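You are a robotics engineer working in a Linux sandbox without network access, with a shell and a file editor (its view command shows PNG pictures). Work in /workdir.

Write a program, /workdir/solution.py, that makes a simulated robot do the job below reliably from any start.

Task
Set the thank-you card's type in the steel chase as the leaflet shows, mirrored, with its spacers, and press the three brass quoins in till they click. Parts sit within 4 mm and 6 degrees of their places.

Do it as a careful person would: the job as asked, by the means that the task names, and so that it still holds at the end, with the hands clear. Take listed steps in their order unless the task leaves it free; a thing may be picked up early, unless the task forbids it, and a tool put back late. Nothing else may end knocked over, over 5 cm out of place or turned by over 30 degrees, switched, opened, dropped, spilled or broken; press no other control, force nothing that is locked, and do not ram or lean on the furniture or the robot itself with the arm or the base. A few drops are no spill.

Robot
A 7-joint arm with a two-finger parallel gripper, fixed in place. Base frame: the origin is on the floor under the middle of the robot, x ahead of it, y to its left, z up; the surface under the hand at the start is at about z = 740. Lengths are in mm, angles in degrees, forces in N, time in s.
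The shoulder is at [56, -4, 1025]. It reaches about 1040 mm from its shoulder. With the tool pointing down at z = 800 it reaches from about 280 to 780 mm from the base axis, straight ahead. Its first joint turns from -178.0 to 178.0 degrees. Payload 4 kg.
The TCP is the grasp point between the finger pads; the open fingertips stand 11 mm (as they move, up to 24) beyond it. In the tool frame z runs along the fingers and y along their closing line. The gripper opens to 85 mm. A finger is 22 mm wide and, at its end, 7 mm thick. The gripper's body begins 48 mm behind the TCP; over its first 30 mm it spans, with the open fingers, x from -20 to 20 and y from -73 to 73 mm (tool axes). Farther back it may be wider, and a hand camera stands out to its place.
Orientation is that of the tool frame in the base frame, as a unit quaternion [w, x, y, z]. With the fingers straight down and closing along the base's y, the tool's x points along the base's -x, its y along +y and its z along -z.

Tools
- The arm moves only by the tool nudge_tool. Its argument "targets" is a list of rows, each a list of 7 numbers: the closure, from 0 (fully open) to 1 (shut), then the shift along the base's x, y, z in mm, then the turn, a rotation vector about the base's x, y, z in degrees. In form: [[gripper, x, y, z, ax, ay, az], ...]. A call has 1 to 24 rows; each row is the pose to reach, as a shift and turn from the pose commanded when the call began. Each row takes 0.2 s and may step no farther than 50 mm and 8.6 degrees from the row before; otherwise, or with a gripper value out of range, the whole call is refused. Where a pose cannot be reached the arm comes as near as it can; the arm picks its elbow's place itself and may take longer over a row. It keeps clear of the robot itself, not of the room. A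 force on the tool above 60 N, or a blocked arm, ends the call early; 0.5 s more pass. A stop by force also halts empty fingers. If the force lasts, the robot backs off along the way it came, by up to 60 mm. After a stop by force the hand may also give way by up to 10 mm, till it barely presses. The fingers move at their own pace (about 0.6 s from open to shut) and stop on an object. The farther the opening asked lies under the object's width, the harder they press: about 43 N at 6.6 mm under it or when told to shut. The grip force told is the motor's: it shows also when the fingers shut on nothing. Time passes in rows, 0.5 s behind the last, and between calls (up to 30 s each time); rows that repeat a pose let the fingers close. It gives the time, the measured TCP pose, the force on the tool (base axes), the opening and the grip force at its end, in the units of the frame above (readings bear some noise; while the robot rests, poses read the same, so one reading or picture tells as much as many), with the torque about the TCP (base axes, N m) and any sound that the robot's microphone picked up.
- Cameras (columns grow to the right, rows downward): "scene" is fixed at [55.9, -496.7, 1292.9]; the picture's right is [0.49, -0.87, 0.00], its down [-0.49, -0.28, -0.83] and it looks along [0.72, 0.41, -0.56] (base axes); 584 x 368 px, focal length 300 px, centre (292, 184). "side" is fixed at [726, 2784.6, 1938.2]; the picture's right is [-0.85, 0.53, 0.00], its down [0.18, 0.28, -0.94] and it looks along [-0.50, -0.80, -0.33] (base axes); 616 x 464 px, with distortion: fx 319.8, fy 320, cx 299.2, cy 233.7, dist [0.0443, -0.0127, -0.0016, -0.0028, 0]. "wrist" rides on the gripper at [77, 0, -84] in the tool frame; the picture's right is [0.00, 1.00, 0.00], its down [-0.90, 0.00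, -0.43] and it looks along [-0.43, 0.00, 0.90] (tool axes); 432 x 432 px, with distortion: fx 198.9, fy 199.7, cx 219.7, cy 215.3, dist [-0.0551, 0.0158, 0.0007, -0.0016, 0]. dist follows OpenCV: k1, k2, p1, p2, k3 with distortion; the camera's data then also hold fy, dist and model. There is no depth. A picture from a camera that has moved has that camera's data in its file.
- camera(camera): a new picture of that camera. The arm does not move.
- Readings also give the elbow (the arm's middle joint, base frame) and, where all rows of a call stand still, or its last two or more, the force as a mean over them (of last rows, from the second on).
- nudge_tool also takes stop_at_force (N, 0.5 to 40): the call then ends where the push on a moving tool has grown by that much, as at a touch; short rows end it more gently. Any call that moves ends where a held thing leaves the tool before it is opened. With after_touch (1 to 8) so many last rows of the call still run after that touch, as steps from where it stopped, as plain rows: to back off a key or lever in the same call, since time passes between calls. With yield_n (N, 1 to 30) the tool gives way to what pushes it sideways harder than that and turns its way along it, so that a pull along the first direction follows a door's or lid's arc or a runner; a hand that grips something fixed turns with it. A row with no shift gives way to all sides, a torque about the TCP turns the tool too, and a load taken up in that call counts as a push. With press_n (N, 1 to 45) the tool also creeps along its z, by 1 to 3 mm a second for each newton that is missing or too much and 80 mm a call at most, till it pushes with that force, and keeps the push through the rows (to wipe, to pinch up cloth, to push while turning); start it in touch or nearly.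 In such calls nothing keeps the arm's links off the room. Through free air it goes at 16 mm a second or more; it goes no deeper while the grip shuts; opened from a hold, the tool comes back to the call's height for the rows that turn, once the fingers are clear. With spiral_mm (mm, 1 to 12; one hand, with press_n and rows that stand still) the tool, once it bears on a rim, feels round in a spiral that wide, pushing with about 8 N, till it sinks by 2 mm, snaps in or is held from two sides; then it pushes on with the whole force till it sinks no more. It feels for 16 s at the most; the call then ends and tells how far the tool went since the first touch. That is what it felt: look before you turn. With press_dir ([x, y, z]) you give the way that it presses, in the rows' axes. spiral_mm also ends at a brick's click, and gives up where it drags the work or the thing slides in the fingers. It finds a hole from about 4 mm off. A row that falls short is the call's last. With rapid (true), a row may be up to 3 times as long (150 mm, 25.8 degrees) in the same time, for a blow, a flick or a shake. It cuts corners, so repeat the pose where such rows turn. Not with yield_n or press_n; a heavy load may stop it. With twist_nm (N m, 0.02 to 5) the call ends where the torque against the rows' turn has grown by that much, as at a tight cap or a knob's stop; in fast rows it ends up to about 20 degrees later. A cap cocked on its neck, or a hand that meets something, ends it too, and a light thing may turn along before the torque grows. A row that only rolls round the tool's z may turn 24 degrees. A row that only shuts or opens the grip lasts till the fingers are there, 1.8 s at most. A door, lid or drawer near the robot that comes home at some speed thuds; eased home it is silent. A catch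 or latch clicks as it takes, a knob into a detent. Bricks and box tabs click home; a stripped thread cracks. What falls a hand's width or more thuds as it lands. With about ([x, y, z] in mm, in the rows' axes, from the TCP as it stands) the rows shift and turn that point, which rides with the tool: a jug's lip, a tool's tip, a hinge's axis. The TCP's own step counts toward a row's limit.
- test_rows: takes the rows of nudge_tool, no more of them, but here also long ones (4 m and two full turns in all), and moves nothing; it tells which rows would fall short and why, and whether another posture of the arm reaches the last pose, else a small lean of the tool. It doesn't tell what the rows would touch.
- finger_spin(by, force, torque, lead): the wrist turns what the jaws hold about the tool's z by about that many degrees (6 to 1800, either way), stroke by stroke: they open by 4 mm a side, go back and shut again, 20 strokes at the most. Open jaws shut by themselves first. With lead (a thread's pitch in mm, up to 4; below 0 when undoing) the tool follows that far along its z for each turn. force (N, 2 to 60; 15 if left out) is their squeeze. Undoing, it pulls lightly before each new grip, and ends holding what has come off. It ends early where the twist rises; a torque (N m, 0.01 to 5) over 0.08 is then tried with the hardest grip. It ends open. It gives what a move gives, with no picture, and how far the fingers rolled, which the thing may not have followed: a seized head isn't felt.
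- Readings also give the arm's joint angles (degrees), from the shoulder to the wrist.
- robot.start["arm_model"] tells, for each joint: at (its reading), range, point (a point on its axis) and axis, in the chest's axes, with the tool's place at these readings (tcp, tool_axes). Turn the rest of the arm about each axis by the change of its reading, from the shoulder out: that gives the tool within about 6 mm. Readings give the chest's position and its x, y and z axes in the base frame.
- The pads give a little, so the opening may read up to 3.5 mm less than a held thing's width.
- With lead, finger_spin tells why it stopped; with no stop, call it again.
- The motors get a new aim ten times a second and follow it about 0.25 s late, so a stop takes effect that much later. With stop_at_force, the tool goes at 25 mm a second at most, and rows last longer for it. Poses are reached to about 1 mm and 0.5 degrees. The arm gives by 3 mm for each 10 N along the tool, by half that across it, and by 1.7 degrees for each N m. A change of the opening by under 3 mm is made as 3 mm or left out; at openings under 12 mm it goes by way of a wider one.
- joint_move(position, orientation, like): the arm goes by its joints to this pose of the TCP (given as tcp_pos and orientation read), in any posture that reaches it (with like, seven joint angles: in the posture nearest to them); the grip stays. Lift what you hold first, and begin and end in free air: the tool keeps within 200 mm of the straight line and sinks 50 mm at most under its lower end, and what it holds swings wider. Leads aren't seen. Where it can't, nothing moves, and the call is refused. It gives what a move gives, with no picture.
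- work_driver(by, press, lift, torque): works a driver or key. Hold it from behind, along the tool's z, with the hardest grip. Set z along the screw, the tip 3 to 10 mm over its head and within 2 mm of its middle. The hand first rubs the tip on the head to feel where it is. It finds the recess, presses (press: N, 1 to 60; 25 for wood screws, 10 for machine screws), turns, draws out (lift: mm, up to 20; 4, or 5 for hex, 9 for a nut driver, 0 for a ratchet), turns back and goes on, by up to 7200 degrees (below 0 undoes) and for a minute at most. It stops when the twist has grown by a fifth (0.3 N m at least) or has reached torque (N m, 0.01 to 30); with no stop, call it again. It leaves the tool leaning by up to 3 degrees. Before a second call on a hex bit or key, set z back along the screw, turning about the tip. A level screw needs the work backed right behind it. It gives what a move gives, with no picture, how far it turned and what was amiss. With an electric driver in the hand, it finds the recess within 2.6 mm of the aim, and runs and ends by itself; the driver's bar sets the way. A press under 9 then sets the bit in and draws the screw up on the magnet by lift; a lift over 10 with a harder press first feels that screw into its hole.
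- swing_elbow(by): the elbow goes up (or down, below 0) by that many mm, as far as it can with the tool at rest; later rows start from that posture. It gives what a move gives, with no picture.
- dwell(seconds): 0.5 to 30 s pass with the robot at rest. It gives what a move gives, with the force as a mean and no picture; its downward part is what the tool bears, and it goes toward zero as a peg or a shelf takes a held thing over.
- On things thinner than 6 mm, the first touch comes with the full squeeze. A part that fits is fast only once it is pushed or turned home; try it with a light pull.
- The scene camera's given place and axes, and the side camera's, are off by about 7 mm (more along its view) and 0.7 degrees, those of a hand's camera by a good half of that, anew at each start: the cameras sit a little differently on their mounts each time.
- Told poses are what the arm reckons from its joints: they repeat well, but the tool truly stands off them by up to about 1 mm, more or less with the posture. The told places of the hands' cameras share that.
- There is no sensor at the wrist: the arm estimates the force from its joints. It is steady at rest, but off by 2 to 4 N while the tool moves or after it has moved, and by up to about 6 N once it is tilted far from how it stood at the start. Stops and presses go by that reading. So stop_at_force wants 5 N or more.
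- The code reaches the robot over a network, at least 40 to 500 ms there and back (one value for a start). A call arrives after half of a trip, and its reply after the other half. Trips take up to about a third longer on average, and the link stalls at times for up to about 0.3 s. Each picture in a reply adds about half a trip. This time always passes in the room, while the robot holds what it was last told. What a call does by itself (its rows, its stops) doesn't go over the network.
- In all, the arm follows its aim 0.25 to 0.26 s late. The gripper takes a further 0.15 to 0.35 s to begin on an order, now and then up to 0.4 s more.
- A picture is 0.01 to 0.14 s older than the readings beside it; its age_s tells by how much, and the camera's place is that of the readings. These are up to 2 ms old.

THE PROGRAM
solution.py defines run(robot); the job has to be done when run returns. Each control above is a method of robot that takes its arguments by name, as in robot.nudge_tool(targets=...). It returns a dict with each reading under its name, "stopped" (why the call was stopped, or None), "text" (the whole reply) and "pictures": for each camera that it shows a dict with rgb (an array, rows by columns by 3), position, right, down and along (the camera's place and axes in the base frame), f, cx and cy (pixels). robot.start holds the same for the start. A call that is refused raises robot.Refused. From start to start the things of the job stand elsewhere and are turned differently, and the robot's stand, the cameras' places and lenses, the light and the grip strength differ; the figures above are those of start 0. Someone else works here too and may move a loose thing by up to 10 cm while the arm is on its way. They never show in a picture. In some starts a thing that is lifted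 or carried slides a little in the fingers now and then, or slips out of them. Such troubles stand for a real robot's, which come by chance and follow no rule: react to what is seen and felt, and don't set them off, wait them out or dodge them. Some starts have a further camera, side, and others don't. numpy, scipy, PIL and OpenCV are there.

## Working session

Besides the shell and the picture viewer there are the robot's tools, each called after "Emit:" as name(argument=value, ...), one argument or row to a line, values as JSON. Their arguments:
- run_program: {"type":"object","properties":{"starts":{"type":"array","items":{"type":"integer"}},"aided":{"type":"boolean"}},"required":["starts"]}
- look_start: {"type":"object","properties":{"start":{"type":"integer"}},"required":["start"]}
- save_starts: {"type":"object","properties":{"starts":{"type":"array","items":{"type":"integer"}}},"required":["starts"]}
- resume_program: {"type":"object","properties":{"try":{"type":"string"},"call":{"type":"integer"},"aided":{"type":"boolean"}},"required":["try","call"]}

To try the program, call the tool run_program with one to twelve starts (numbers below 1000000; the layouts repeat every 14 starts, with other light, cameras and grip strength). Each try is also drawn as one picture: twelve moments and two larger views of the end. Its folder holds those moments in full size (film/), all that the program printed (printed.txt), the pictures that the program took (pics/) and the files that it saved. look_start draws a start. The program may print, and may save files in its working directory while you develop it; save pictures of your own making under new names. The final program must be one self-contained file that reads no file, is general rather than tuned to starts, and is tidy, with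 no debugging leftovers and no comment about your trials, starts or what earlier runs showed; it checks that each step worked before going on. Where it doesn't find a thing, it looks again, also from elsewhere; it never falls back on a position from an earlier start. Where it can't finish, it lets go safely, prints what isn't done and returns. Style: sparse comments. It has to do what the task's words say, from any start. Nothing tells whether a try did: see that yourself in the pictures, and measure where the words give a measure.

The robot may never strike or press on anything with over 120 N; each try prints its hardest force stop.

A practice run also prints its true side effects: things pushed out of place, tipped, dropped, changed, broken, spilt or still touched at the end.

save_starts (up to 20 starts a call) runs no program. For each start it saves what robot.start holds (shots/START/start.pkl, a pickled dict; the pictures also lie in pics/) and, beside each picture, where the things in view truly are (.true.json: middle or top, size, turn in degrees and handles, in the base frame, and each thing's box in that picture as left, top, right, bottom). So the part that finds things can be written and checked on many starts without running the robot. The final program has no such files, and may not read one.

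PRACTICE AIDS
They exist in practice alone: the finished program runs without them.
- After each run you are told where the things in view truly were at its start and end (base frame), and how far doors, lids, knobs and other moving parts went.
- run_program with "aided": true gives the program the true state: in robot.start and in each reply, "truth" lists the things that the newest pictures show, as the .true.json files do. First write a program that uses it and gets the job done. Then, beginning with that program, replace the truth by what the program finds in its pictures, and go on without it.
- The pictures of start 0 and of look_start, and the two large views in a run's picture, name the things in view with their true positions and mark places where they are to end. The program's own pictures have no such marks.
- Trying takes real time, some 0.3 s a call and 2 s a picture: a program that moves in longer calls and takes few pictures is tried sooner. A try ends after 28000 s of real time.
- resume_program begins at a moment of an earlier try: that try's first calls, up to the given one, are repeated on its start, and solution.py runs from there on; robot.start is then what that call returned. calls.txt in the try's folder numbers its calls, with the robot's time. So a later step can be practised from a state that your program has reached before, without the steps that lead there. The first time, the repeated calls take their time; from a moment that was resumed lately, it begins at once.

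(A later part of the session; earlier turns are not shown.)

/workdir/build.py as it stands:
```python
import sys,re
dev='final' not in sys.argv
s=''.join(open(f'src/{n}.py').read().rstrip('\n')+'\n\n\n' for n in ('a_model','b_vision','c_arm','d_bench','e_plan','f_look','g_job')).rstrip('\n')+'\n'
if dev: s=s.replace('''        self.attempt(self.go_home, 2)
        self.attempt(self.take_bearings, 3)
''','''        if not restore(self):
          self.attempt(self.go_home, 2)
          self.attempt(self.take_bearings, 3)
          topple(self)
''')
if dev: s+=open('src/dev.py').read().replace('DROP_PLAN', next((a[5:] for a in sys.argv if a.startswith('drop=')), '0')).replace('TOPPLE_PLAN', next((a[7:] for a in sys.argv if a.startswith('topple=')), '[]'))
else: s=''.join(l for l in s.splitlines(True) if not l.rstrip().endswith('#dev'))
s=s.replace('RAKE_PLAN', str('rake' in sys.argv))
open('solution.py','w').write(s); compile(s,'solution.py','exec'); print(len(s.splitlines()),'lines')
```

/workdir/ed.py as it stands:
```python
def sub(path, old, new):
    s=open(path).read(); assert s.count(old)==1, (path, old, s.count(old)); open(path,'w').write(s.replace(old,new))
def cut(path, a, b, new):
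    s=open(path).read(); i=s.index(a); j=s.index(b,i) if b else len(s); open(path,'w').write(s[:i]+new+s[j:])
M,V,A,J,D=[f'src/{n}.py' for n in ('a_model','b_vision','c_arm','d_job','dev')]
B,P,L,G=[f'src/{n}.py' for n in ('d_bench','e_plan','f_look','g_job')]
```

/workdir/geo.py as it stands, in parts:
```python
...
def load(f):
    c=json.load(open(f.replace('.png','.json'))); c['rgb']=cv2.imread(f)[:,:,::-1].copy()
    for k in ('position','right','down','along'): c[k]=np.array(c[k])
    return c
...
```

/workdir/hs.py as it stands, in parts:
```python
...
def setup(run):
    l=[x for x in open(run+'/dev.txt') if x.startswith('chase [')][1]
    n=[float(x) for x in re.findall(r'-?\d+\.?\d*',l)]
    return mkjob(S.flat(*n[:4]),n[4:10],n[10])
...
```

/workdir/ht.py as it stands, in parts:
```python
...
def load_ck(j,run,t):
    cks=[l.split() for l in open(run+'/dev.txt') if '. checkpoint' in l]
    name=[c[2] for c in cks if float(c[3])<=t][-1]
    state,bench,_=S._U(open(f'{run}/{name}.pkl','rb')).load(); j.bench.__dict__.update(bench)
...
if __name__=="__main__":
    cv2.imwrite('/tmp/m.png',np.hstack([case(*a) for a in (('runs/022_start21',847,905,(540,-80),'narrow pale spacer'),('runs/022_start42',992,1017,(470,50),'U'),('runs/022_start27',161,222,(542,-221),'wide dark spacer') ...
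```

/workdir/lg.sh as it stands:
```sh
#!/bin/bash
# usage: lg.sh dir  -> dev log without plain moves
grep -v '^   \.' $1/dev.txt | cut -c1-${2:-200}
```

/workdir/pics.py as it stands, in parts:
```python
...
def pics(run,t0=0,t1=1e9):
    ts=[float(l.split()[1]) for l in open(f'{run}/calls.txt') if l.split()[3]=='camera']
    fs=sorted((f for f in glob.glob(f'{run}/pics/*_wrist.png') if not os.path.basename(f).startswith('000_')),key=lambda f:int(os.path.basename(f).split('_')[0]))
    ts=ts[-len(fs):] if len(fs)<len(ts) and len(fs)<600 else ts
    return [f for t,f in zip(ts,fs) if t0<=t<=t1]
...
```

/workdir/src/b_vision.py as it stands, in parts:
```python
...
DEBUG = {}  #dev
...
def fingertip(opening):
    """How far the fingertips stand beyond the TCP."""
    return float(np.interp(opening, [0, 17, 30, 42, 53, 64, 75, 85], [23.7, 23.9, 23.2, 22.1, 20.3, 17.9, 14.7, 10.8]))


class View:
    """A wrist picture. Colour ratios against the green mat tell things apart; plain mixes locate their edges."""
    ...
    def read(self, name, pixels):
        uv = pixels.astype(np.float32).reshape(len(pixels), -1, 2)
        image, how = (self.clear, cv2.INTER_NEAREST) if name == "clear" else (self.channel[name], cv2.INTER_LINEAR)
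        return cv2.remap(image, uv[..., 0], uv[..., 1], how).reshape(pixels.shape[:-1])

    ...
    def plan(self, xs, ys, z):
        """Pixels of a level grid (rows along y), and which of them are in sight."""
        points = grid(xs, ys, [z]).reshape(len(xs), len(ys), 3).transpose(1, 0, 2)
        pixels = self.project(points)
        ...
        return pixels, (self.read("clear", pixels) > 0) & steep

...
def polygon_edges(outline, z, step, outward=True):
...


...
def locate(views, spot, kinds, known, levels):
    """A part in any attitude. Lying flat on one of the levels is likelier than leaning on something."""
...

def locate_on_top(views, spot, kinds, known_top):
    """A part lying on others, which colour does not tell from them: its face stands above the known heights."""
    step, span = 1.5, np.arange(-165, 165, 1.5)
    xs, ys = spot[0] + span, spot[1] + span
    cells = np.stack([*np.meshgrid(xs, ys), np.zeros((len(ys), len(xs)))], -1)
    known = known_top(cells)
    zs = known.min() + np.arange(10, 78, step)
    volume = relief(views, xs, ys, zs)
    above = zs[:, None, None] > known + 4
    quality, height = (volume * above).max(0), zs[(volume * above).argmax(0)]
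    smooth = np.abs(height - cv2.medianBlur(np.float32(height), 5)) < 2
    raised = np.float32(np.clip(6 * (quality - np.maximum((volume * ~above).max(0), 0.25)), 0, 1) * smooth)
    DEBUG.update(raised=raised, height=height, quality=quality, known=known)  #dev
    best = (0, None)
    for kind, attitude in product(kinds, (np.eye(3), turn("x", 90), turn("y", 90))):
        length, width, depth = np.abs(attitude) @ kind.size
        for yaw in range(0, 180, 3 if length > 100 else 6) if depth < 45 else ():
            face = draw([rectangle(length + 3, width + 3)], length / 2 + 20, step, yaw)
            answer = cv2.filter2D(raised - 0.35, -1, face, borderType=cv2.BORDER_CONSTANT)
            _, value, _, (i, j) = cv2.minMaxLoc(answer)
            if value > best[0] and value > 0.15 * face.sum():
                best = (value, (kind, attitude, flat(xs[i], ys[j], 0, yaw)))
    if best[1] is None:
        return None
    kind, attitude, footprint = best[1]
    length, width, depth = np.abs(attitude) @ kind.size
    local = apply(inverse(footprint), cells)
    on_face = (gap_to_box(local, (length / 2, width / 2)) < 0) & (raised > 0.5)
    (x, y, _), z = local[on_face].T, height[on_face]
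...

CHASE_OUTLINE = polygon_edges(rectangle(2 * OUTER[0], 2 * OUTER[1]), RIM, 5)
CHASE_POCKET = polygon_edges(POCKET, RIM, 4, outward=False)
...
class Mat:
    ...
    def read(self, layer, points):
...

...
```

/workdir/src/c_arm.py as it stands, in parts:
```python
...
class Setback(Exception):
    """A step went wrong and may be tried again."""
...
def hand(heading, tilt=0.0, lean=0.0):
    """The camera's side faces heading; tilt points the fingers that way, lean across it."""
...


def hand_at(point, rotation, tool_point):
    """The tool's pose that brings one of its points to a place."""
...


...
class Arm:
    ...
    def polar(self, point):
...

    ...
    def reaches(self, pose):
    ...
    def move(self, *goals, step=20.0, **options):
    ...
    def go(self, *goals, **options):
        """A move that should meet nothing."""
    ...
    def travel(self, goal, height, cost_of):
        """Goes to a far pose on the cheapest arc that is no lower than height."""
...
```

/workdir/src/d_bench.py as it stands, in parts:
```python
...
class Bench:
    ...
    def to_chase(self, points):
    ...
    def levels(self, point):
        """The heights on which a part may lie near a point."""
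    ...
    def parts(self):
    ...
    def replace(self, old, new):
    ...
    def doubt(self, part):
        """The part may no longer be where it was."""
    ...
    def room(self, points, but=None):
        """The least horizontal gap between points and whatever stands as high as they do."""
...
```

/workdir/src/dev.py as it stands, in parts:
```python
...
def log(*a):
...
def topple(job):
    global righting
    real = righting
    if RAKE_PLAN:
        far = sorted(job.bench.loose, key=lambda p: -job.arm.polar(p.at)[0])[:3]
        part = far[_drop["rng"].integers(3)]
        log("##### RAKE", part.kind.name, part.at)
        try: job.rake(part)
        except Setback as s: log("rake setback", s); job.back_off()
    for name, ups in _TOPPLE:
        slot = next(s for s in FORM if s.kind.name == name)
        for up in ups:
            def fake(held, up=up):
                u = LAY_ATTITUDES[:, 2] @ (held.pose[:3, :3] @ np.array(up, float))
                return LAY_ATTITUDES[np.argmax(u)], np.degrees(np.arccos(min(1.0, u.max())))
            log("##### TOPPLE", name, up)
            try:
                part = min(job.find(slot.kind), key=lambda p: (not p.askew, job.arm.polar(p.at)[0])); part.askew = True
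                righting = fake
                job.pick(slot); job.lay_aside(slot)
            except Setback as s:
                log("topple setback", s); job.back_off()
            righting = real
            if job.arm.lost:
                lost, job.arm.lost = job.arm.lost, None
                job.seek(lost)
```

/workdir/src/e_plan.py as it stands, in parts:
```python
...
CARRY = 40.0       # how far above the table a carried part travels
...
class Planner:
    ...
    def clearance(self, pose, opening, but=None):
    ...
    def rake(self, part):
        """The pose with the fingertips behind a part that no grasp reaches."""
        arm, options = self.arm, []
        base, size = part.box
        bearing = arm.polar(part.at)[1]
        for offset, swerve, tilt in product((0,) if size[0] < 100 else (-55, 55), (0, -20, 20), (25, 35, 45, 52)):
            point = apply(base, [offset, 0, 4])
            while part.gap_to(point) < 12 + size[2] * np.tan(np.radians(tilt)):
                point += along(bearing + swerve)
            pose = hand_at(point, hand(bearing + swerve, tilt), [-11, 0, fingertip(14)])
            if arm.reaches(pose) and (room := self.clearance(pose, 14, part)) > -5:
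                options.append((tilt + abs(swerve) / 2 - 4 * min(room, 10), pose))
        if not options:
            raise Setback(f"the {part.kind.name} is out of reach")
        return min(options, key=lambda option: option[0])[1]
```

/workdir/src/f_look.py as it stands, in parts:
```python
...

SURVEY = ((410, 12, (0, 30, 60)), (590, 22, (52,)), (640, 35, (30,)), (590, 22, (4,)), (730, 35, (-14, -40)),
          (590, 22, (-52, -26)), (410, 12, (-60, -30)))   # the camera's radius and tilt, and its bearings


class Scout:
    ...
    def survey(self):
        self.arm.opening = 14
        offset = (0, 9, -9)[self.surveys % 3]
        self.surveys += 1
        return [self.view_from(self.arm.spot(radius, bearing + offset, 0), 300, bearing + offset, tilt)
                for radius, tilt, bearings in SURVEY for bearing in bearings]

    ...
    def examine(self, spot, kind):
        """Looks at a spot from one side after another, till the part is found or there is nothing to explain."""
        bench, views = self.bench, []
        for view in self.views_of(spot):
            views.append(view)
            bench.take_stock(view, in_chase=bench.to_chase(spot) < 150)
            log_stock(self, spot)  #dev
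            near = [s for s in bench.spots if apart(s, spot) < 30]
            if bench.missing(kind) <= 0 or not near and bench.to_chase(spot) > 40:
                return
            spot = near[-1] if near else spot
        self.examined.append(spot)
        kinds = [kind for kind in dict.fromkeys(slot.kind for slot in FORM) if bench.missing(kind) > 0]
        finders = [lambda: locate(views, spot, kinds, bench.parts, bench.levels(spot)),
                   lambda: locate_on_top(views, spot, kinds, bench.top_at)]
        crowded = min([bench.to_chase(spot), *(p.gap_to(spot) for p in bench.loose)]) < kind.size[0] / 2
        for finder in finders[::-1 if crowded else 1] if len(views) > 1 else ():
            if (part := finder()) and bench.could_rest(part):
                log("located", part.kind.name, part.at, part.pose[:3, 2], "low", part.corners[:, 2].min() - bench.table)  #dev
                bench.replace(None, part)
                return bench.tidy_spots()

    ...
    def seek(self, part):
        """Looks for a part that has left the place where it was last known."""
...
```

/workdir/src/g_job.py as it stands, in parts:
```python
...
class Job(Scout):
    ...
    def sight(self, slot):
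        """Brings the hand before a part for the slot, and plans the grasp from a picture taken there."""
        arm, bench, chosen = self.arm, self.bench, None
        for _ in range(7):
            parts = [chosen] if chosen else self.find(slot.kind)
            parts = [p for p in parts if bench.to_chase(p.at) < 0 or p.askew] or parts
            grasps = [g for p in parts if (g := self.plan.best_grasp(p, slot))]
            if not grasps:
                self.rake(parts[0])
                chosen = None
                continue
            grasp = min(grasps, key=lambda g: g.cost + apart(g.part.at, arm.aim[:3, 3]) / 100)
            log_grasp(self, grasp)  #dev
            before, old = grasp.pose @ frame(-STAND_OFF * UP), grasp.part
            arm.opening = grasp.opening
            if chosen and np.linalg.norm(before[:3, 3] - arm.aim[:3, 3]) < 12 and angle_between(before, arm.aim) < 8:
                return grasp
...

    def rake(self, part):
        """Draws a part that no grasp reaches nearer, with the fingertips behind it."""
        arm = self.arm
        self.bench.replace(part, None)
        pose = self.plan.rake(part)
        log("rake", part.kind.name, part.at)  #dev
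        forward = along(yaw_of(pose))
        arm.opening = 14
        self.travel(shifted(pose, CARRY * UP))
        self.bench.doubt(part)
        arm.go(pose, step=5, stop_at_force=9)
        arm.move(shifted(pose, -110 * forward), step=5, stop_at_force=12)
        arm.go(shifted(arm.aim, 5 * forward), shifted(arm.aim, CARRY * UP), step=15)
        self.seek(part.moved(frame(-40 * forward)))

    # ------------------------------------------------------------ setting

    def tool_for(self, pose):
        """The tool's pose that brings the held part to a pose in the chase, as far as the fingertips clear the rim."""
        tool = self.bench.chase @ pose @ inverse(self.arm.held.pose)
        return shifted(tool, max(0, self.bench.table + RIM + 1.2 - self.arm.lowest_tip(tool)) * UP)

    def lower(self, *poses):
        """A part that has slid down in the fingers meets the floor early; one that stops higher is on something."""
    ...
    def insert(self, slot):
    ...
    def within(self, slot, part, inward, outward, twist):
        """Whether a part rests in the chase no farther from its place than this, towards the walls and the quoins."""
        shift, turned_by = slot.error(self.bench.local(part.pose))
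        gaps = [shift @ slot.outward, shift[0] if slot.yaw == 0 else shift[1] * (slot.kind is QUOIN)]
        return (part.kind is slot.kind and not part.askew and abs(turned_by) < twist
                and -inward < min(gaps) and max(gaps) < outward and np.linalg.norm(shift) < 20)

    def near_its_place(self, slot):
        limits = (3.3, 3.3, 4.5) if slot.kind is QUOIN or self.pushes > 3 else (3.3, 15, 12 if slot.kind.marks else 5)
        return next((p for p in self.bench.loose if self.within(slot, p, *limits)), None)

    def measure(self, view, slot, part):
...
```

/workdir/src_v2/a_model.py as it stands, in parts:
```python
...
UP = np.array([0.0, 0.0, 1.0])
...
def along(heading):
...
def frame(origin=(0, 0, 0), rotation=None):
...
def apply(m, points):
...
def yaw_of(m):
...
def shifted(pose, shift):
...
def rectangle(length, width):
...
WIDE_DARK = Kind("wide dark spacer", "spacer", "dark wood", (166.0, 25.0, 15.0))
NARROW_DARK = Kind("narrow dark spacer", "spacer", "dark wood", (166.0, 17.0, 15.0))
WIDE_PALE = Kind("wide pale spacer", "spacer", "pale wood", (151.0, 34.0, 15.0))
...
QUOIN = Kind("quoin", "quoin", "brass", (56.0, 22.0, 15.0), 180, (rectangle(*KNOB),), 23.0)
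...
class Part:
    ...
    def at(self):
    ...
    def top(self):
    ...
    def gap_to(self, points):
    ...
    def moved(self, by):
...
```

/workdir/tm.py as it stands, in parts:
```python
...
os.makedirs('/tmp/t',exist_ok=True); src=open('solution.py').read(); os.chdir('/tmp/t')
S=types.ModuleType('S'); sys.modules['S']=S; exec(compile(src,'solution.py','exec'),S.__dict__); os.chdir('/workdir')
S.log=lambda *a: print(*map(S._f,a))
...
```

View /tmp/m.png

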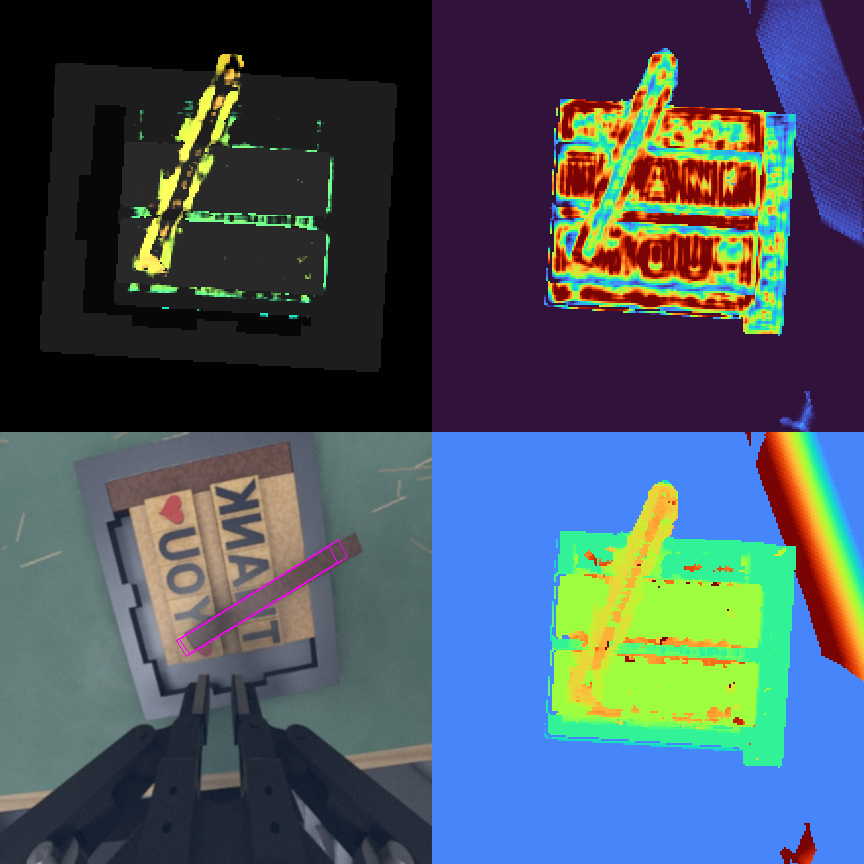

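```bash
cd /workdir && cat > /tmp/h2.py <<'EOF'
import sys; sys.path.insert(0,'/workdir')
from ht import *
from tm import src
S.log=lambda *a: None
cases=[('runs/024_start27',1400,1418,(481,-56),'narrow dark spacer',(463,-100)),('runs/024_start27',1420,1439,(490,-182),'narrow dark spacer',(463,-100)),('runs/024_start27',1380,1398,(391,-62),'narrow dark spacer',(463,-100)),
('runs/022_start21',847,875,(540,-80),'narrow pale spacer',1),('runs/022_start42',992,1017,(470,50),'U',1),('runs/022_start27',161,190,(542,-221),'wide dark spacer',1),('runs/022_start17',301,325,(452,-22),'A',1),
('runs/024_start32',1061,1082,(624,-150),'O',None),('runs/024_start32',1061,1082,(624,-150),'narrow pale spacer',None),('runs/024_start32',1061,1082,(624,-150),'quoin',None),('runs/024_start27',1400,1418,(481,-56),'quoin',None)]
import re
code=src[src.index('def locate_on_top'):src.index('CHASE_OUTLINE =')].replace('            if value > best[0] and','            DEBUG["m"]=max(DEBUG.get("m",-1),value/face.sum())\n            if value > best[0] and')
data=[]
for run,t0,t1,c,kind,tr in cases:
    j=setup(run); load_ck(j,run,t0); views=[S.View(geo.load(f),14,j.mount) for f in pics(run,t0,t1)]
    k=next(s.kind for s in S.FORM if s.kind.name==kind)
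    if tr: j.bench.loose=[p for p in j.bench.loose if p.kind is not k]
    data.append((j,views,np.array(c,float),k,tr))
for gain,thr in ((6,0.25),(10,0.2),(12,0.14),(20,0.12)):
    exec(code.replace('6 * (quality',f'{gain} * (quality').replace('.max(0), 0.25)',f'.max(0), {thr})'),S.__dict__); print(gain,thr)
    for j,views,c,k,tr in data:
        S.DEBUG.pop('m',None); p=S.locate_on_top(views,c,[k],j.bench.top_at)
        print('   ',len(views),k.name,tr,round(S.DEBUG['m'],2),p and (np.round(p.at).tolist(),round(S.yaw_of(p.pose)),round(p.tilt)))
EOF
python3 /tmp/h2.py
```

```text
6 0.25
    6 narrow dark spacer (463, -100) 0.11 None
    6 narrow dark spacer (463, -100) 0.12 None
    5 narrow dark spacer (463, -100) 0.1 None
    3 narrow pale spacer 1 0.11 None
    4 U 1 0.65 ([499.0, 72.0, 775.0], -36, 13)
    2 wide dark spacer 1 -0.01 None
    7 A 1 0.44 ([527.0, -53.0, 779.0], 180, 2)
    7 O None -0.06 None
    7 narrow pale spacer None -0.01 None
    7 quoin None -0.03 None
    6 quoin None 0.18 ([438.0, -43.0, 770.0], 108, 11)
10 0.2
    6 narrow dark spacer (463, -100) 0.25 ([458.0, -91.0, 771.0], 114, 3)
    6 narrow dark spacer (463, -100) 0.24 ([459.0, -94.0, 770.0], 114, 6)
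    5 narrow dark spacer (463, -100) 0.21 ([466.0, -101.0, 774.0], 114, 27)
    3 narrow pale spacer 1 0.17 ([538.0, -104.0, 775.0], 6, 0)
    4 U 1 0.65 ([499.0, 72.0, 775.0], -36, 13)
    2 wide dark spacer 1 0.12 None
    7 A 1 0.49 ([527.0, -53.0, 779.0], 180, 2)
    7 O None -0.06 None
    7 narrow pale spacer None -0.01 None
    7 quoin None -0.03 None
    6 quoin None 0.31 ([438.0, -43.0, 770.0], 114, 9)
12 0.14
    6 narrow dark spacer (463, -100) 0.33 ([458.0, -91.0, 771.0], 114, 2)
    6 narrow dark spacer (463, -100) 0.33 ([459.0, -94.0, 770.0], 114, 6)
    5 narrow dark spacer (463, -100) 0.26 ([466.0, -101.0, 774.0], 114, 26)
    3 narrow pale spacer 1 0.19 ([540.0, -104.0, 775.0], 6, 0)
    4 U 1 0.65 ([499.0, 72.0, 775.0], -36, 13)
    2 wide dark spacer 1 0.21 ([606.0, -224.0, 770.0], 6, 76)
    7 A 1 0.51 ([527.0, -53.0, 779.0], 180, 2)
    7 O None -0.02 None
    7 narrow pale spacer None -0.01 None
    7 quoin None -0.03 None
    6 quoin None 0.38 ([438.0, -43.0, 770.0], 114, 9)
20 0.12
    6 narrow dark spacer (463, -100) 0.37 ([458.0, -91.0, 771.0], 114, 3)
    6 narrow dark spacer (463, -100) 0.38 ([461.0, -97.0, 770.0], 114, 5)
    5 narrow dark spacer (463, -100) 0.28 ([466.0, -101.0, 774.0], 114, 27)
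    3 narrow pale spacer 1 0.22 ([548.0, -118.0, 775.0], 6, 77)
    4 U 1 0.65 ([499.0, 72.0, 775.0], -36, 13)
    2 wide dark spacer 1 0.24 ([546.0, -212.0, 766.0], 81, 4)
    7 A 1 0.52 ([529.0, -53.0, 779.0], 180, 1)
    7 O None 0.08 None
    7 narrow pale spacer None -0.01 None
    7 quoin None -0.03 None
    6 quoin None 0.41 ([438.0, -43.0, 770.0], 114, 9)
```

```bash
cd /workdir && for r in runs/024_*; do ./lg.sh $r 140 | grep -A3 "##### RAKE" | grep -v "^rake [a-zA-Z ]*\[" | head -3; done; sed -i 's/np.clip(6 \* (quality - np.maximum((volume \* ~above).max(0), 0.25))/np.clip(15 * (quality - np.maximum((volume * ~above).max(0), 0.13))/' src/b_vision.py; grep -n "15 \* (quality" src/b_vision.py; ./lg.sh runs/024_start30 140 | grep -v "measure\|follow\|contrast" | sed -n 12,75p
```

```text
##### RAKE quoin [864.41 -246.58 748.14]
examine [ 826. -235.] 18 ['narrow dark s(712,-150,3;1.00)', 'wide pale spa(771,-400,33;1.00)', 'quoin(770,-264,43;0.95)', 'quoin(787,-208,10
##### TOPPLE O [-1 0 0]
##### RAKE wide dark spacer [837.99 -441.4 748.24]
unwind [434.2 -191.9 1001] [-15.1 10.9 14.8 104.3 -4 55 4.5] None
examine [ 803. -422.] 18 ['wide pale spa(663,-449,61;1.00)', 'quoin(643,-329,69;0.95)', 'wide dark spa(795,-443,128;1.00)'] spots [[964 -506
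##### RAKE wide pale spacer [936.46 -336.95 747.94]
rake setback the wide pale spacer is out of reach
##### TOPPLE quoin [0 1 0]
##### RAKE wide dark spacer [867.58 -350.19 748.44]
examine [ 831. -334.] 18 ['quoin(677,-290,4;0.94)', 'narrow dark s(719,-170,21;1.00)', 'quoin(718,-387,169;0.96)', 'wide dark spa(814,-322,4
##### TOPPLE narrow dark spacer [0 1 0]
##### RAKE quoin [862.76 -245.91 747.74]
examine [ 825. -234.] 17 ['narrow dark s(711,-150,3;1.00)', 'wide pale spa(771,-399,33;1.00)', 'quoin(770,-262,43;0.92)'] spots [[897 -49] [
examine [ 795. -204.] 18 ['narrow dark s(711,-150,3;1.00)', 'narrow pale s(607,-216,9;1.00)', 'wide pale spa(771,-399,33;1.00)', 'quoin(770,
##### RAKE quoin [782.83 -307.78 747.84]
unwind [449.6 -157.1 1000.3] [-8.6 11 16.3 104.3 -4.2 55.2 4.3] None
examine [ 754. -280.] 18 ['narrow pale s(598,-373,170;1.00)', 'narrow dark s(646,-307,3;0.99)', 'quoin(746,-280,49;0.94)'] spots [[878 -333]
##### RAKE quoin [845.4 -306.51 748.44]
examine [ 808. -292.] 17 ['quoin(776,-487,46;0.92)', 'wide dark spa(618,-292,1;1.00)', 'narrow dark s(696,-237,9;1.00)', 'quoin(737,-398,26;
examine [ 766. -274.] 18 ['wide dark spa(618,-292,1;1.00)', 'narrow dark s(696,-237,9;1.00)', 'quoin(737,-398,26;0.97)', 'quoin(763,-277,69;
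##### RAKE wide pale spacer [757.9 -604.96 747.94]
examine [ 738. -570.] 18 ['narrow pale s(551,-543,5;1.00)', 'quoin(674,-422,13;0.97)', 'quoin(626,-607,172;0.96)', 'wide pale spa(764,-562,1
##### TOPPLE K [-1 0 0]
508:    raised = np.float32(np.clip(15 * (quality - np.maximum((volume * ~above).max(0), 0.13)), 0, 1) * smooth)
DELIBERATE DROP narrow dark spacer 13
topple setback the narrow dark spacer slipped out
examine [355.  88.] 17 ['U(482,237,22;0.96)'] spots [[445 71] [400 2]]
examine [445.  71.] 17 ['U(482,237,22;0.96)'] spots [[444 72] [395 -0]]
examine [444.  72.] 17 ['U(483,236,23;0.99)'] spots [[450 75] [399 -8]]
examine [450.  75.] 17 ['U(482,237,23;0.96)'] spots [[444 74] [386 -6]]
examine [444.  74.] 17 ['U(482,237,23;0.96)'] spots [[438 70] [383 4]]
examine [438.  70.] 17 ['U(482,237,23;0.96)'] spots [[439 70] [390 5]]
examine [439.  70.] 17 ['U(482,237,23;0.96)'] spots [[445 71] [399 3]]
   on top narrow dark spacer 166 17 [426.88 48.59] 54 768.3 [-0.16 -0.31]
located narrow dark spacer [427.99 46.33 761.23] [-0.15 0.3 0.94] low -2.26
===== wide dark spacer 176.5
grasp wide dark spacer [813.93 -322.25] 47.18 tilt 0 score 1 exact False cost 51.12 tilt 43 roll 55.78 skew -15 w 25 open 52.59 room 71.1
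   refit wide dark spacer [-1.5 -0.36] -0.06 1 0.94 1
grasp wide dark spacer [813.17 -323.6] 47.12 tilt 0 score 0.94 exact False cost 50.51 tilt 43 roll 55.82 skew -15 w 25 open 52.59 room 73.05
closed 25 24.8
laid [710.92 -162.68 748.34] 0.05
grasp wide dark spacer [710.92 -162.68] 55.85 tilt 0 score 0.8 exact True cost 4.74 tilt 0 roll 69.87 skew 0 w 25 open 39 room 51.48
   refit wide dark spacer [2.63 1.16] -0.23 1 1 1
grasp wide dark spacer [711.44 -159.85] 55.62 tilt 0 score 1 exact True cost 4.03 tilt 0 roll 69.4 skew 0 w 25 open 39 room 49.78
closed 25 24.8
gripped [-0.22 0.74] 0.28 1
lower stopped 18.6 [0.4 -1.8 0]
SETBACK 235 the wide dark spacer came down on something 
laid [336.72 -329.86 747.32] 0.89
grasp wide dark spacer [336.72 -329.86] -119.76 tilt 0 score 0.8 exact True cost 4.03 tilt 0 roll -69.76 skew 0 w 25 open 39 room 16.6
   refit wide dark spacer [0.19 -0.01] -0.16 1 1 1
grasp wide dark spacer [336.62 -330.02] -119.92 tilt 0 score 1 exact True cost 4.02 tilt 0 roll -69.89 skew 0 w 25 open 39 room 17.77
closed 25 24.8
gripped [-0.28 0.01] -0.08 1
DELIBERATE DROP wide dark spacer 11
SETBACK 262.5 the wide dark spacer slipped out 
examine [385. -85.] 17 ['narrow dark s(428,46,53;0.00)'] spots [[389 -96]]
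examine [389. -96.] 17 ['narrow dark s(428,46,53;0.00)'] spots [[389 -96] [392 -64]]
examine [389. -96.] 17 ['narrow dark s(428,46,53;0.00)'] spots [[392 -64] [384 -101]]
examine [ 384. -101.] 17 ['narrow dark s(428,46,53;0.00)'] spots [[392 -64] [387 -93]]
examine [387. -93.] 17 ['narrow dark s(428,46,53;0.00)'] spots [[392 -64] [387 -93]]
   on top wide dark spacer 166 25 [387.33 -97.52] 78 766.8 [-0.1 0.47]
located wide dark spacer [384.06 -97.59 760.05] [0.44 0.01 0.9] low -1.12
grasp wide dark spacer [384.06 -97.59] 79.27 tilt 25.83 score 0 exact False cost 44.2 tilt 0 roll -81.64 skew -2.66 w 25 open 50.63 room 89.
closed 25 25.2
laid [336.22 -329.26 747.23] 0.17
grasp wide dark spacer [336.22 -329.26] 59.89 tilt 0 score 0.8 exact True cost 4.12 tilt 0 roll -70.1 skew 0 w 25 open 39 room 18.57
   refit wide dark spacer [2.43 0.22] -1.04 1 1 1
grasp wide dark spacer [337.25 -327.05] 58.85 tilt 0 score 1 exact True cost 4.04 tilt 0 roll -71.44 skew 0 w 25 open 39 room 19.11
closed 25 24.8
gripped [-0.12 -0.36] -0 0.95
lower stopped 18.72 [0.4 -1.3 1.9]
SETBACK 331.1 the wide dark spacer came down on something 
laid [336.36 -328.81 748.24] 0.66
grasp wide dark spacer [336.36 -328.81] 60.06 tilt 0 score 0.8 exact True cost 4.02 tilt 0 roll -69.98 skew 0 w 25 open 39 room 18.5
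   refit wide dark spacer [0.18 -0.35] 0.09 1 1 1
grasp wide dark spacer [336.75 -328.82] 60.15 tilt 0 score 1 exact True cost 4.02 tilt 0 roll -69.94 skew 0 w 25 open 39 room 18.35
closed 25 24.8
gripped [-0.13 -0.45] -0 0.98
lower stopped 18.06 [0.5 -1.3 1.6]
SETBACK 365.9 the wide dark spacer came down on something 
laid [337.13 -329.77 747.79] 0.61
grasp wide dark spacer [337.13 -329.77] 60.19 tilt 0 score 0.8 exact True cost 4.02 tilt 0 roll -69.85 skew 0 w 25 open 39 room 17.45
   refit wide dark spacer [0.19 0.25] -0.06 1 1 1
grasp wide dark spacer [337.01 -329.47] 60.14 tilt 0 score 1 exact True cost 4.02 tilt 0 roll -69.92 skew 0 w 25 open 39 room 17.6
closed 25 24.8
gripped [-0 -0.99] 0.02 0.98
DELIBERATE DROP wide dark spacer 4
```

```bash
cd /workdir && cat > /tmp/e7.py <<'EOF'
import sys; sys.path.insert(0,'/workdir')
from ed import *
cut(P,'''    def rake(self, part):''',None,'''    def drag(self, part):
        """The pose with the fingertips on top of a part, and the shift that brings it nearer or into the open."""
        arm, bench = self.arm, self.bench
        base, size = part.box
        outline = apply(base, polygon_edges(rectangle(*size[:2]), 9, 8)[:, :3])
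        bearing = arm.polar(part.at)[1]
        poses = (hand_at([*part.at[:2], part.top], hand(bearing, tilt), [-11 * (tilt > 0), 0, fingertip(0)])
                 for tilt in (0, 15, 25, 35, 45, 52))
        pose = next((p for p in poses if arm.reaches(shifted(p, 20 * UP)) and arm.reaches(p)), None)
        options = []
        for heading, length in product(range(0, 360, 30), (15, 30, 60, 100)) if pose is not None else ():
            shift = length * along(bearing + heading)
            rooms = [bench.room(outline + share * shift, part) for share in np.linspace(0, 1, 6)]
            end = shifted(pose, shift)
            if (min(rooms) > min(rooms[0], 0) - 1 and bench.mat.read(bench.mat.inside, outline + shift).min() > 15
                    and arm.reaches(end) and min(self.clearance(shifted(p, 2 * UP), 0, part) for p in (pose, end)) > 0):
                far = max(0, arm.polar(part.at + shift)[0] - 650)
                options.append((far / 4 - min(rooms[-1], 25) + length / 20, shift))
        if not options:
            raise Setback(f"the {part.kind.name} is out of reach")
        return pose, min(options, key=lambda option: option[0])[1]
''')
cut(G,'''    def rake(self, part):''','''    # ------------------------------------------------------------ setting''','''    def drag(self, part):
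        """Slides a part that no grasp reaches, with the fingertips pressing on its top."""
        arm = self.arm
        self.bench.replace(part, None)
        self.bench.refuted.append(part)
        pose, shift = self.plan.drag(part)
        log("drag", part.kind.name, part.at, shift)  #dev
        arm.opening, arm.lost = 0, part
        self.travel(shifted(pose, 20 * UP))
        if not arm.move(shifted(pose, (part.at[2] - part.top) * UP), step=2, stop_at_force=6):
            raise Setback(f"the fingertips missed the {part.kind.name}")
        arm.move(shifted(arm.aim, shift), step=4, press_n=6, press_dir=[0, 0, -1], stop_at_force=15)
        arm.aim, arm.lost = arm.pose, None
        arm.go(shifted(arm.aim, CARRY * UP), step=15)
        self.seek(part.moved(frame(shift)))

''')
sub(G,'self.rake(parts[0])','self.drag(parts[0])')
sub(D,'job.rake(part)','job.drag(part)')
sub(L,'''        finders = [lambda: locate(views, spot, kinds, bench.parts, bench.levels(spot)),
                   lambda: locate_on_top(views, spot, kinds, bench.top_at)]
        crowded = min([bench.to_chase(spot), *(p.gap_to(spot) for p in bench.loose)]) < kind.size[0] / 2
        for finder in finders[::-1 if crowded else 1] if len(views) > 1 else ():
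''','''        finders = [lambda: locate(views, spot, kinds, bench.parts, bench.levels(spot))]
        gap = min([bench.to_chase(spot), *(p.gap_to(spot) for p in bench.loose)]) - kind.size[0] / 2
        if gap < 30:
            finders.insert(int(gap > 0), lambda: locate_on_top(views, spot, kinds, bench.top_at))
        for finder in finders if len(views) > 1 else ():
''')
sub(L,'''SURVEY = ((410, 12, (0, 30, 60)), (590, 22, (52,)), (640, 35, (30,)), (590, 22, (4,)), (730, 35, (-14, -40)),
          (590, 22, (-52, -26)), (410, 12, (-60, -30)))   # the camera's radius and tilt, and its bearings
''','''SURVEY = ((410, 12, (0, 30, 60)), (590, 22, (52,)), (640, 35, (30,)), (590, 22, (4,)), (730, 35, (-14, -40)),
          (590, 22, (-52, -26)), (410, 12, (-60, -30)))   # the camera's radius and tilt, and its bearings
FRONT_EDGE = (340, 0, (-40, -13, 13, 40))
''')
sub(L,'''        offset = (0, 9, -9)[self.surveys % 3]
''','''        offset = (0, 9, -9)[self.surveys % 3]
        rings = (*SURVEY, FRONT_EDGE) if self.surveys else SURVEY
''')
sub(L,'''for radius, tilt, bearings in SURVEY for''','''for radius, tilt, bearings in rings for''')
EOF
python3 /tmp/e7.py; python3 build.py; grep -n "checkpoint" runs/024_start31/dev.txt; awk '$2>355 && $2<366' runs/024_start31/calls.txt | cut -c1-100; echo runs/024_start31/ck1.pkl | sed 's#^#/workdir/#' > resume.txt; cat resume.txt
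```

```text
2138 lines
135:   . checkpoint ck0 226.1
190:   . checkpoint ck1 288.6
160 358.2 s nudge_tool
161 359.4 s nudge_tool
162 360.6 s nudge_tool
163 362.3 s nudge_tool
164 363.0 s camera
165 365.3 s nudge_tool
/workdir/runs/024_start31/ck1.pkl
```

Emit:
resume_program(
  try="024_start31",
  call=161,
)

```text
start 31: the program ran to its end; ended at 1406 s after 549 calls; force stops 0; side effects: none; picture: runs/025_start31/film.png
truly, at the start (base frame, mm): steel chase middle [452.0, -22.0, 749.0], turned -178.0 degrees; wide dark spacer middle [579.0, -302.0, 747.0], turned -11.0 degrees; narrow dark spacer middle [712.0, -150.0, 747.0], turned 3.0 degrees; wide pale spacer middle [771.0, -400.0, 747.0], turned 33.0 degrees; letter t type middle [754.0, 112.0, 752.0], turned 108.0 degrees; letter h type middle [599.0, 272.0, 752.0], turned -109.0 degrees; letter a type middle [801.0, -3.0, 752.0], turned 140.0 degrees; letter n type middle [788.0, 180.0, 752.0], turned -151.0 degrees; letter k type middle [510.0, 161.0, 752.0], turned -83.0 degrees; narrow pale spacer middle [607.0, -216.0, 747.0], turned 9.0 degrees; heart ornament middle [582.0, 156.0, 752.0], turned -58.0 degrees; letter y type middle [585.0, 437.0, 752.0], turned 122.0 degrees; letter o type middle [443.0, 374.0, 752.0], turned 93.0 degrees; letter u type middle [440.0, 472.0, 752.0], turned 68.0 degrees; heart ornament middle [414.0, 273.0, 752.0], turned -152.0 degrees; narrow pale spacer middle [590.0, -400.0, 747.0], turned 8.0 degrees
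truly, at the end (base frame, mm): steel chase middle [452.0, -22.0, 749.0], turned -178.0 degrees; wide dark spacer middle [544.0, -20.0, 751.0], turned -88.0 degrees; narrow dark spacer middle [372.0, -26.0, 751.0], turned -88.0 degrees; wide pale spacer middle [458.0, -89.0, 751.0], turned 2.0 degrees; letter t type middle [396.0, -53.0, 756.0], turned -178.0 degrees; letter h type middle [425.0, -52.0, 756.0], turned -178.0 degrees; letter a type middle [457.0, -51.0, 756.0], turned -178.0 degrees; letter n type middle [489.0, -50.0, 756.0], turned -178.0 degrees; letter k type middle [518.0, -49.0, 756.0], turned -178.0 degrees; narrow pale spacer middle [456.0, -22.0, 751.0], turned 2.0 degrees; heart ornament middle [395.0, 6.0, 756.0], turned -178.0 degrees; letter y type middle [425.0, 7.0, 756.0], turned -178.0 degrees; letter o type middle [457.0, 8.0, 756.0], turned 2.0 degrees; letter u type middle [487.0, 9.0, 756.0], turned -178.0 degrees; heart ornament middle [516.0, 10.0, 756.0], turned -178.0 degrees; narrow pale spacer middle [454.0, 38.0, 751.0], turned 2.0 degrees
setback 438.0 the fingers missed the wide pale spacer
setback 544.1 the arm stopped: stopped in row 5: the force on the tool changed by as much as was asked; 
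The form is set and its three quoins have clicked.
```

```bash
cd /workdir && ./lg.sh runs/025_start31 140 | grep -v "measure\|follow\|contrast\|^examine" | head -40; grep -A7 "^drag" runs/025_start31/dev.txt | cut -c1-330 | head -24
```

```text
===== wide pale spacer 359.4
grasp wide pale spacer [770.54 -399.4] 33.32 tilt 0 score 1 exact False cost 46.82 tilt 35 roll 47.86 skew -15 w 34 open 62.75 room 67.61
   refit wide pale spacer [0 0] 0 1 0 1
grasp wide pale spacer [434.94 -89.33] 2.13 tilt 0 score 0.8 exact False cost 133.84 tilt 50 roll 46.62 skew 30 w 34 open 76.5 room -2.9
   refit wide pale spacer [0.63 -0.57] -0.31 0.98 0.68 1
unwind [451.3 -154.6 1000.3] [-13.3 11.1 10 104 -2.4 55.2 3] None
   on top wide pale spacer 151 34 [435.79 -86.71] 3 766.08 [-0.01 -0.54]
located wide pale spacer [435.89 -90.26 759.47] [-0.01 0.47 0.88] low 3.71
grasp wide pale spacer [435.89 -90.26] 2.83 tilt 28.25 score 0 exact False cost 41.9 tilt 0 roll 16.66 skew 0.36 w 34 open 51.99 room 100
closed 34 7.5
SETBACK 438 the fingers missed the wide pale spacer 
form checked ['wide dark spacer']
form checked 
drag wide pale spacer [435.49 -79.76 751.74] [3.11 14.67 0]
drag wide pale spacer [435.47 -79.67 751.74] [3.11 14.67 0]
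drag wide pale spacer [435.5 -79.73 751.74] [3.11 14.67 0]
   on top wide pale spacer 151 34 [435.39 -79.64] 0 759.37 [-0 -0.01]
located wide pale spacer [435.37 -79.7 751.87] [0 0.01 1] low 3.77
drag wide pale spacer [435.37 -79.7 751.87] [3.11 14.67 0]
   on top wide pale spacer 151 34 [435.27 -79.39] 0 759.53 [-0 -0.02]
located wide pale spacer [435.23 -79.51 752.03] [0 0.02 1] low 3.65
grasp wide pale spacer [435.23 -79.51] -0 tilt 0.97 score 0 exact False cost 113.12 tilt 15 roll 14.11 skew 0 w 34 open 40.25 room -2.87
SETBACK 544.1 the arm stopped: stopped in row 5: the force on the tool changed by as much as was asked; the commanded pose now lies on the r
   on top wide pale spacer 151 34 [435.53 -79.48] 0 760.25 [-0.01 -0.01]
located wide pale spacer [435.47 -79.58 752.75] [0.01 0.01 1] low 4.14
grasp wide pale spacer [435.47 -79.58] -0 tilt 0.94 score 0 exact False cost 92.96 tilt 15 roll 13.12 skew 0.01 w 34 open 48.22 room -1.82
closed 34 34.1
laid [392.25 -223.74 748.86] 0.3
grasp wide pale spacer [392.25 -223.74] -33.53 tilt 0 score 0.8 exact True cost 0.99 tilt 0 roll 0.4 skew 0 w 34 open 48 room 56.92
   refit wide pale spacer [-0.34 -0.15] 0.25 1 1 1
grasp wide pale spacer [391.89 -223.68] -33.27 tilt 0 score 1 exact True cost 0.74 tilt 0 roll 0.68 skew 0 w 34 open 48 room 56.79
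closed 34 34.1
gripped [0.07 0.21] -0.12 1
part at [2.4 -3.51 11.07] [-0.36 -0.09 0.11] F [-0.29 0.21 1.5]
part at [-1.16 0.68 10.68] [-0.01 0.14 -0] F [2.29 -3.18 2.1]
===== K 614
grasp K [509 161.22] -82.93 tilt 0 score 0.98 exact True cost 7.16 tilt 0 roll 77.3 skew 0 w 42 open 56 room 5.15
   refit K [-0.29 0.38] 0.4 1 1 0.98
grasp K [509.35 161.55] -82.52 tilt 0 score 0.98 exact True cost 5.76 tilt 0 roll 77.68 skew 0 w 42 open 56 room 5.07
closed 42 42
drag wide pale spacer [435.49 -79.76 751.74] [3.11 14.67 0]
   . 451.1 7  [435.5 -79.8 802.9] err [0 -0 -0.9] 0.26 F [-0.7 0.3 2.7] w 0 27.9 j [-17 32 -7 117 7 31 -7] 
   . 454.5 14 {'stop_at_force': 6} [435.5 -79.8 775.4] err [0.2 -0 6.9] 0.23 F [-1.8 0.9 2.9] w 0 24.9 j [-17 35 -6 118 8 27 -7] stopped in row 13: the force on the tool changed by as much as was asked; the commanded pose now lies on the row's line, as far along as the tool got
   . 456.1 4 {'press_n': 6, 'press_dir': [0, 0, -1], 'stop_at_force': 15} [438.8 -65.1 782.3] err [0.2 -0.1 0.1] 0.11 F [-2 -1.9 7.1] w 0 28.5 j [-14 35 -6 118 7 27 -9] 
   . 457.6 3  [439 -65.2 822.4] err [-0.5 0.2 -0.9] 0.2 F [-0.3 -0.1 0.8] w 0 28.3 j [-15 30 -7 116 6 34 -8] 
   . 459.3 4  [339.3 -48.1 864.8] err [-1 -0 -1.2] 0.35 F [0.7 0.7 1.5] w 14 0.1 j [-19 13 -10 134 4 29 -4] 
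   . pic [-0.49 0.27 -1.2] [0.32 0.3 -0.04]
examine [439. -65.] 17 ['wide pale spa(435,-80,1;1.00)'] spots 
drag wide pale spacer [435.47 -79.67 751.74] [3.11 14.67 0]
   . 463.1 5  [435.5 -79.7 802.9] err [0.1 -0.6 -0.6] 0.36 F [-0.8 -0.1 2.5] w 0 27.9 j [-17 32 -6 117 6 31 -5] 
   . 466.7 14 {'stop_at_force': 6} [435.5 -79.7 775.4] err [0 -0.4 7.1] 0.36 F [-0.4 -0.1 1.5] w 0 28.3 j [-16 35 -6 118 6 28 -6] stopped in row 13: the force on the tool changed by as much as was asked; the commanded pose now lies on the row's line, as far along as the tool got
   . 468.3 4 {'press_n': 6, 'press_dir': [0, 0, -1], 'stop_at_force': 15} [438.6 -65.4 782.5] err [0.6 -0.3 0] 0.34 F [-1.8 -2.3 7.3] w 0 25.1 j [-14 35 -5 118 6 28 -8] 
   . 469.9 3  [439.2 -65.7 822.5] err [0.1 0.2 -1.9] 0.2 F [-0.1 0.6 0.9] w 0 28.3 j [-14 30 -6 116 5 34 -7] 
   . 471.8 4  [339.2 -48 864.8] err [-0.7 0.8 -2.3] 0.09 F [-0.5 1.1 0.5] w 14 0 j [-17 13 -8 135 4 29 -4] 
   . pic [-1.02 0.99 -2.21] [-0.02 0.02 -0.07]
examine [439. -65.] 17 ['wide pale spa(436,-80,1;1.00)'] spots 
drag wide pale spacer [435.5 -79.73 751.74] [3.11 14.67 0]
   . 475.4 5  [435.5 -79.7 802.9] err [-0.1 0.7 -0.9] 0.23 F [-0.6 0.6 1.4] w 0 28.4 j [-16 32 -5 117 5 31 -4] 
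   . 478.7 14 {'stop_at_force': 6} [435.5 -79.7 775.4] err [-0.4 0.4 7.1] 0.12 F [-0.7 1.7 3] w 0 27.6 j [-16 35 -4 118 5 28 -5] stopped in row 12: the force on the tool changed by as much as was asked; the commanded pose now lies on the row's line, as far along as the tool got
   . 480.4 4 {'press_n': 6, 'press_dir': [0, 0, -1], 'stop_at_force': 15} [438.2 -64.6 782.5] err [0.2 -1.9 0.2] 0.26 F [-1.9 -2 6.1] w 0 25.1 j [-13 35 -4 118 5 28 -7] 
   . 481.8 3  [438.4 -66.5 822.7] err [-0.2 1.8 -1.6] 0.34 F [-0.8 -0.1 0.8] w 0 28.8 j [-14 30 -5 116 4 34 -6] 
   . 483.5 4  [339.3 -48 864.8] err [-0.5 1.8 -2] 0.21 F [-0.9 1 1.9] w 14 0.1 j [-16 13 -7 134 3 29 -4] 
   . pic [-0.42 2.08 -1.95] [0.01 0.48 0.1]
examine [439. -65.] 16  spots [[436 -80]]
```

```bash
cd /workdir && cat > /tmp/e8.py <<'EOF'
import sys; sys.path.insert(0,'/workdir')
from ed import *
old=open('src_v2/e_plan.py').read(); cut(P,'    def drag(self, part):',None,old[old.index('    def rake(self, part):'):])
old=open('src_v2/g_job.py').read(); mark='    # ------------------------------------------------------------ setting'
cut(G,'    def drag(self, part):',mark,old[old.index('    def rake(self, part):'):old.index(mark)])
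sub(G,'self.drag(parts[0])','self.rake(parts[0])')
sub(D,'job.drag(part)','job.rake(part)')
sub(G,'''        self.bench.replace(part, None)
        pose = self.plan.rake(part)
''','''        self.bench.doubt(part)
        self.bench.refuted.append(part)
        pose = self.plan.rake(part)
''')
sub(G,'''        self.bench.doubt(part)
        arm.go(pose, step=5, stop_at_force=9)''','''        arm.go(pose, step=5, stop_at_force=9)''')
sub(P,'''            if arm.reaches(pose) and (room := self.clearance(pose, 14, part)) > -5:
''','''            if arm.reaches(pose) and self.bench.to_chase(point) > 0 and (room := self.clearance(pose, 14, part)) > -5:
''')
sub(G,'''max(gaps) < outward and np.linalg.norm(shift) < 20)''','''max(gaps) < outward and np.linalg.norm(shift) < max(20, outward + 5))''')
sub(G,'''        limits = (3.3, 3.3, 4.5) if slot.kind is QUOIN or self.pushes > 3 else (3.3, 15, 12 if slot.kind.marks else 5)
        return next((p for p in self.bench.loose if self.within(slot, p, *limits)), None)
''','''        pushable = (15, 12) if slot.kind.marks else (23, 5)
        limits = (3.3, 4.5) if slot.kind is QUOIN or self.pushes > 3 else pushable
        return next((p for p in self.bench.loose if self.within(slot, p, 3.3, *limits)), None)
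''')
EOF
python3 /tmp/e8.py; python3 build.py; grep -n "def rake" -A16 src/g_job.py
```

```text
2132 lines
108:    def rake(self, part):
109-        """Draws a part that no grasp reaches nearer, with the fingertips behind it."""
110-        arm = self.arm
111-        self.bench.doubt(part)
112-        self.bench.refuted.append(part)
113-        pose = self.plan.rake(part)
114-        log("rake", part.kind.name, part.at)  #dev
115-        forward = along(yaw_of(pose))
116-        arm.opening = 14
117-        self.travel(shifted(pose, CARRY * UP))
118-        arm.go(pose, step=5, stop_at_force=9)
119-        arm.move(shifted(pose, -110 * forward), step=5, stop_at_force=12)
120-        arm.go(shifted(arm.aim, 5 * forward), shifted(arm.aim, CARRY * UP), step=15)
121-        self.seek(part.moved(frame(-40 * forward)))
122-
123-    # ------------------------------------------------------------ setting
124-
```

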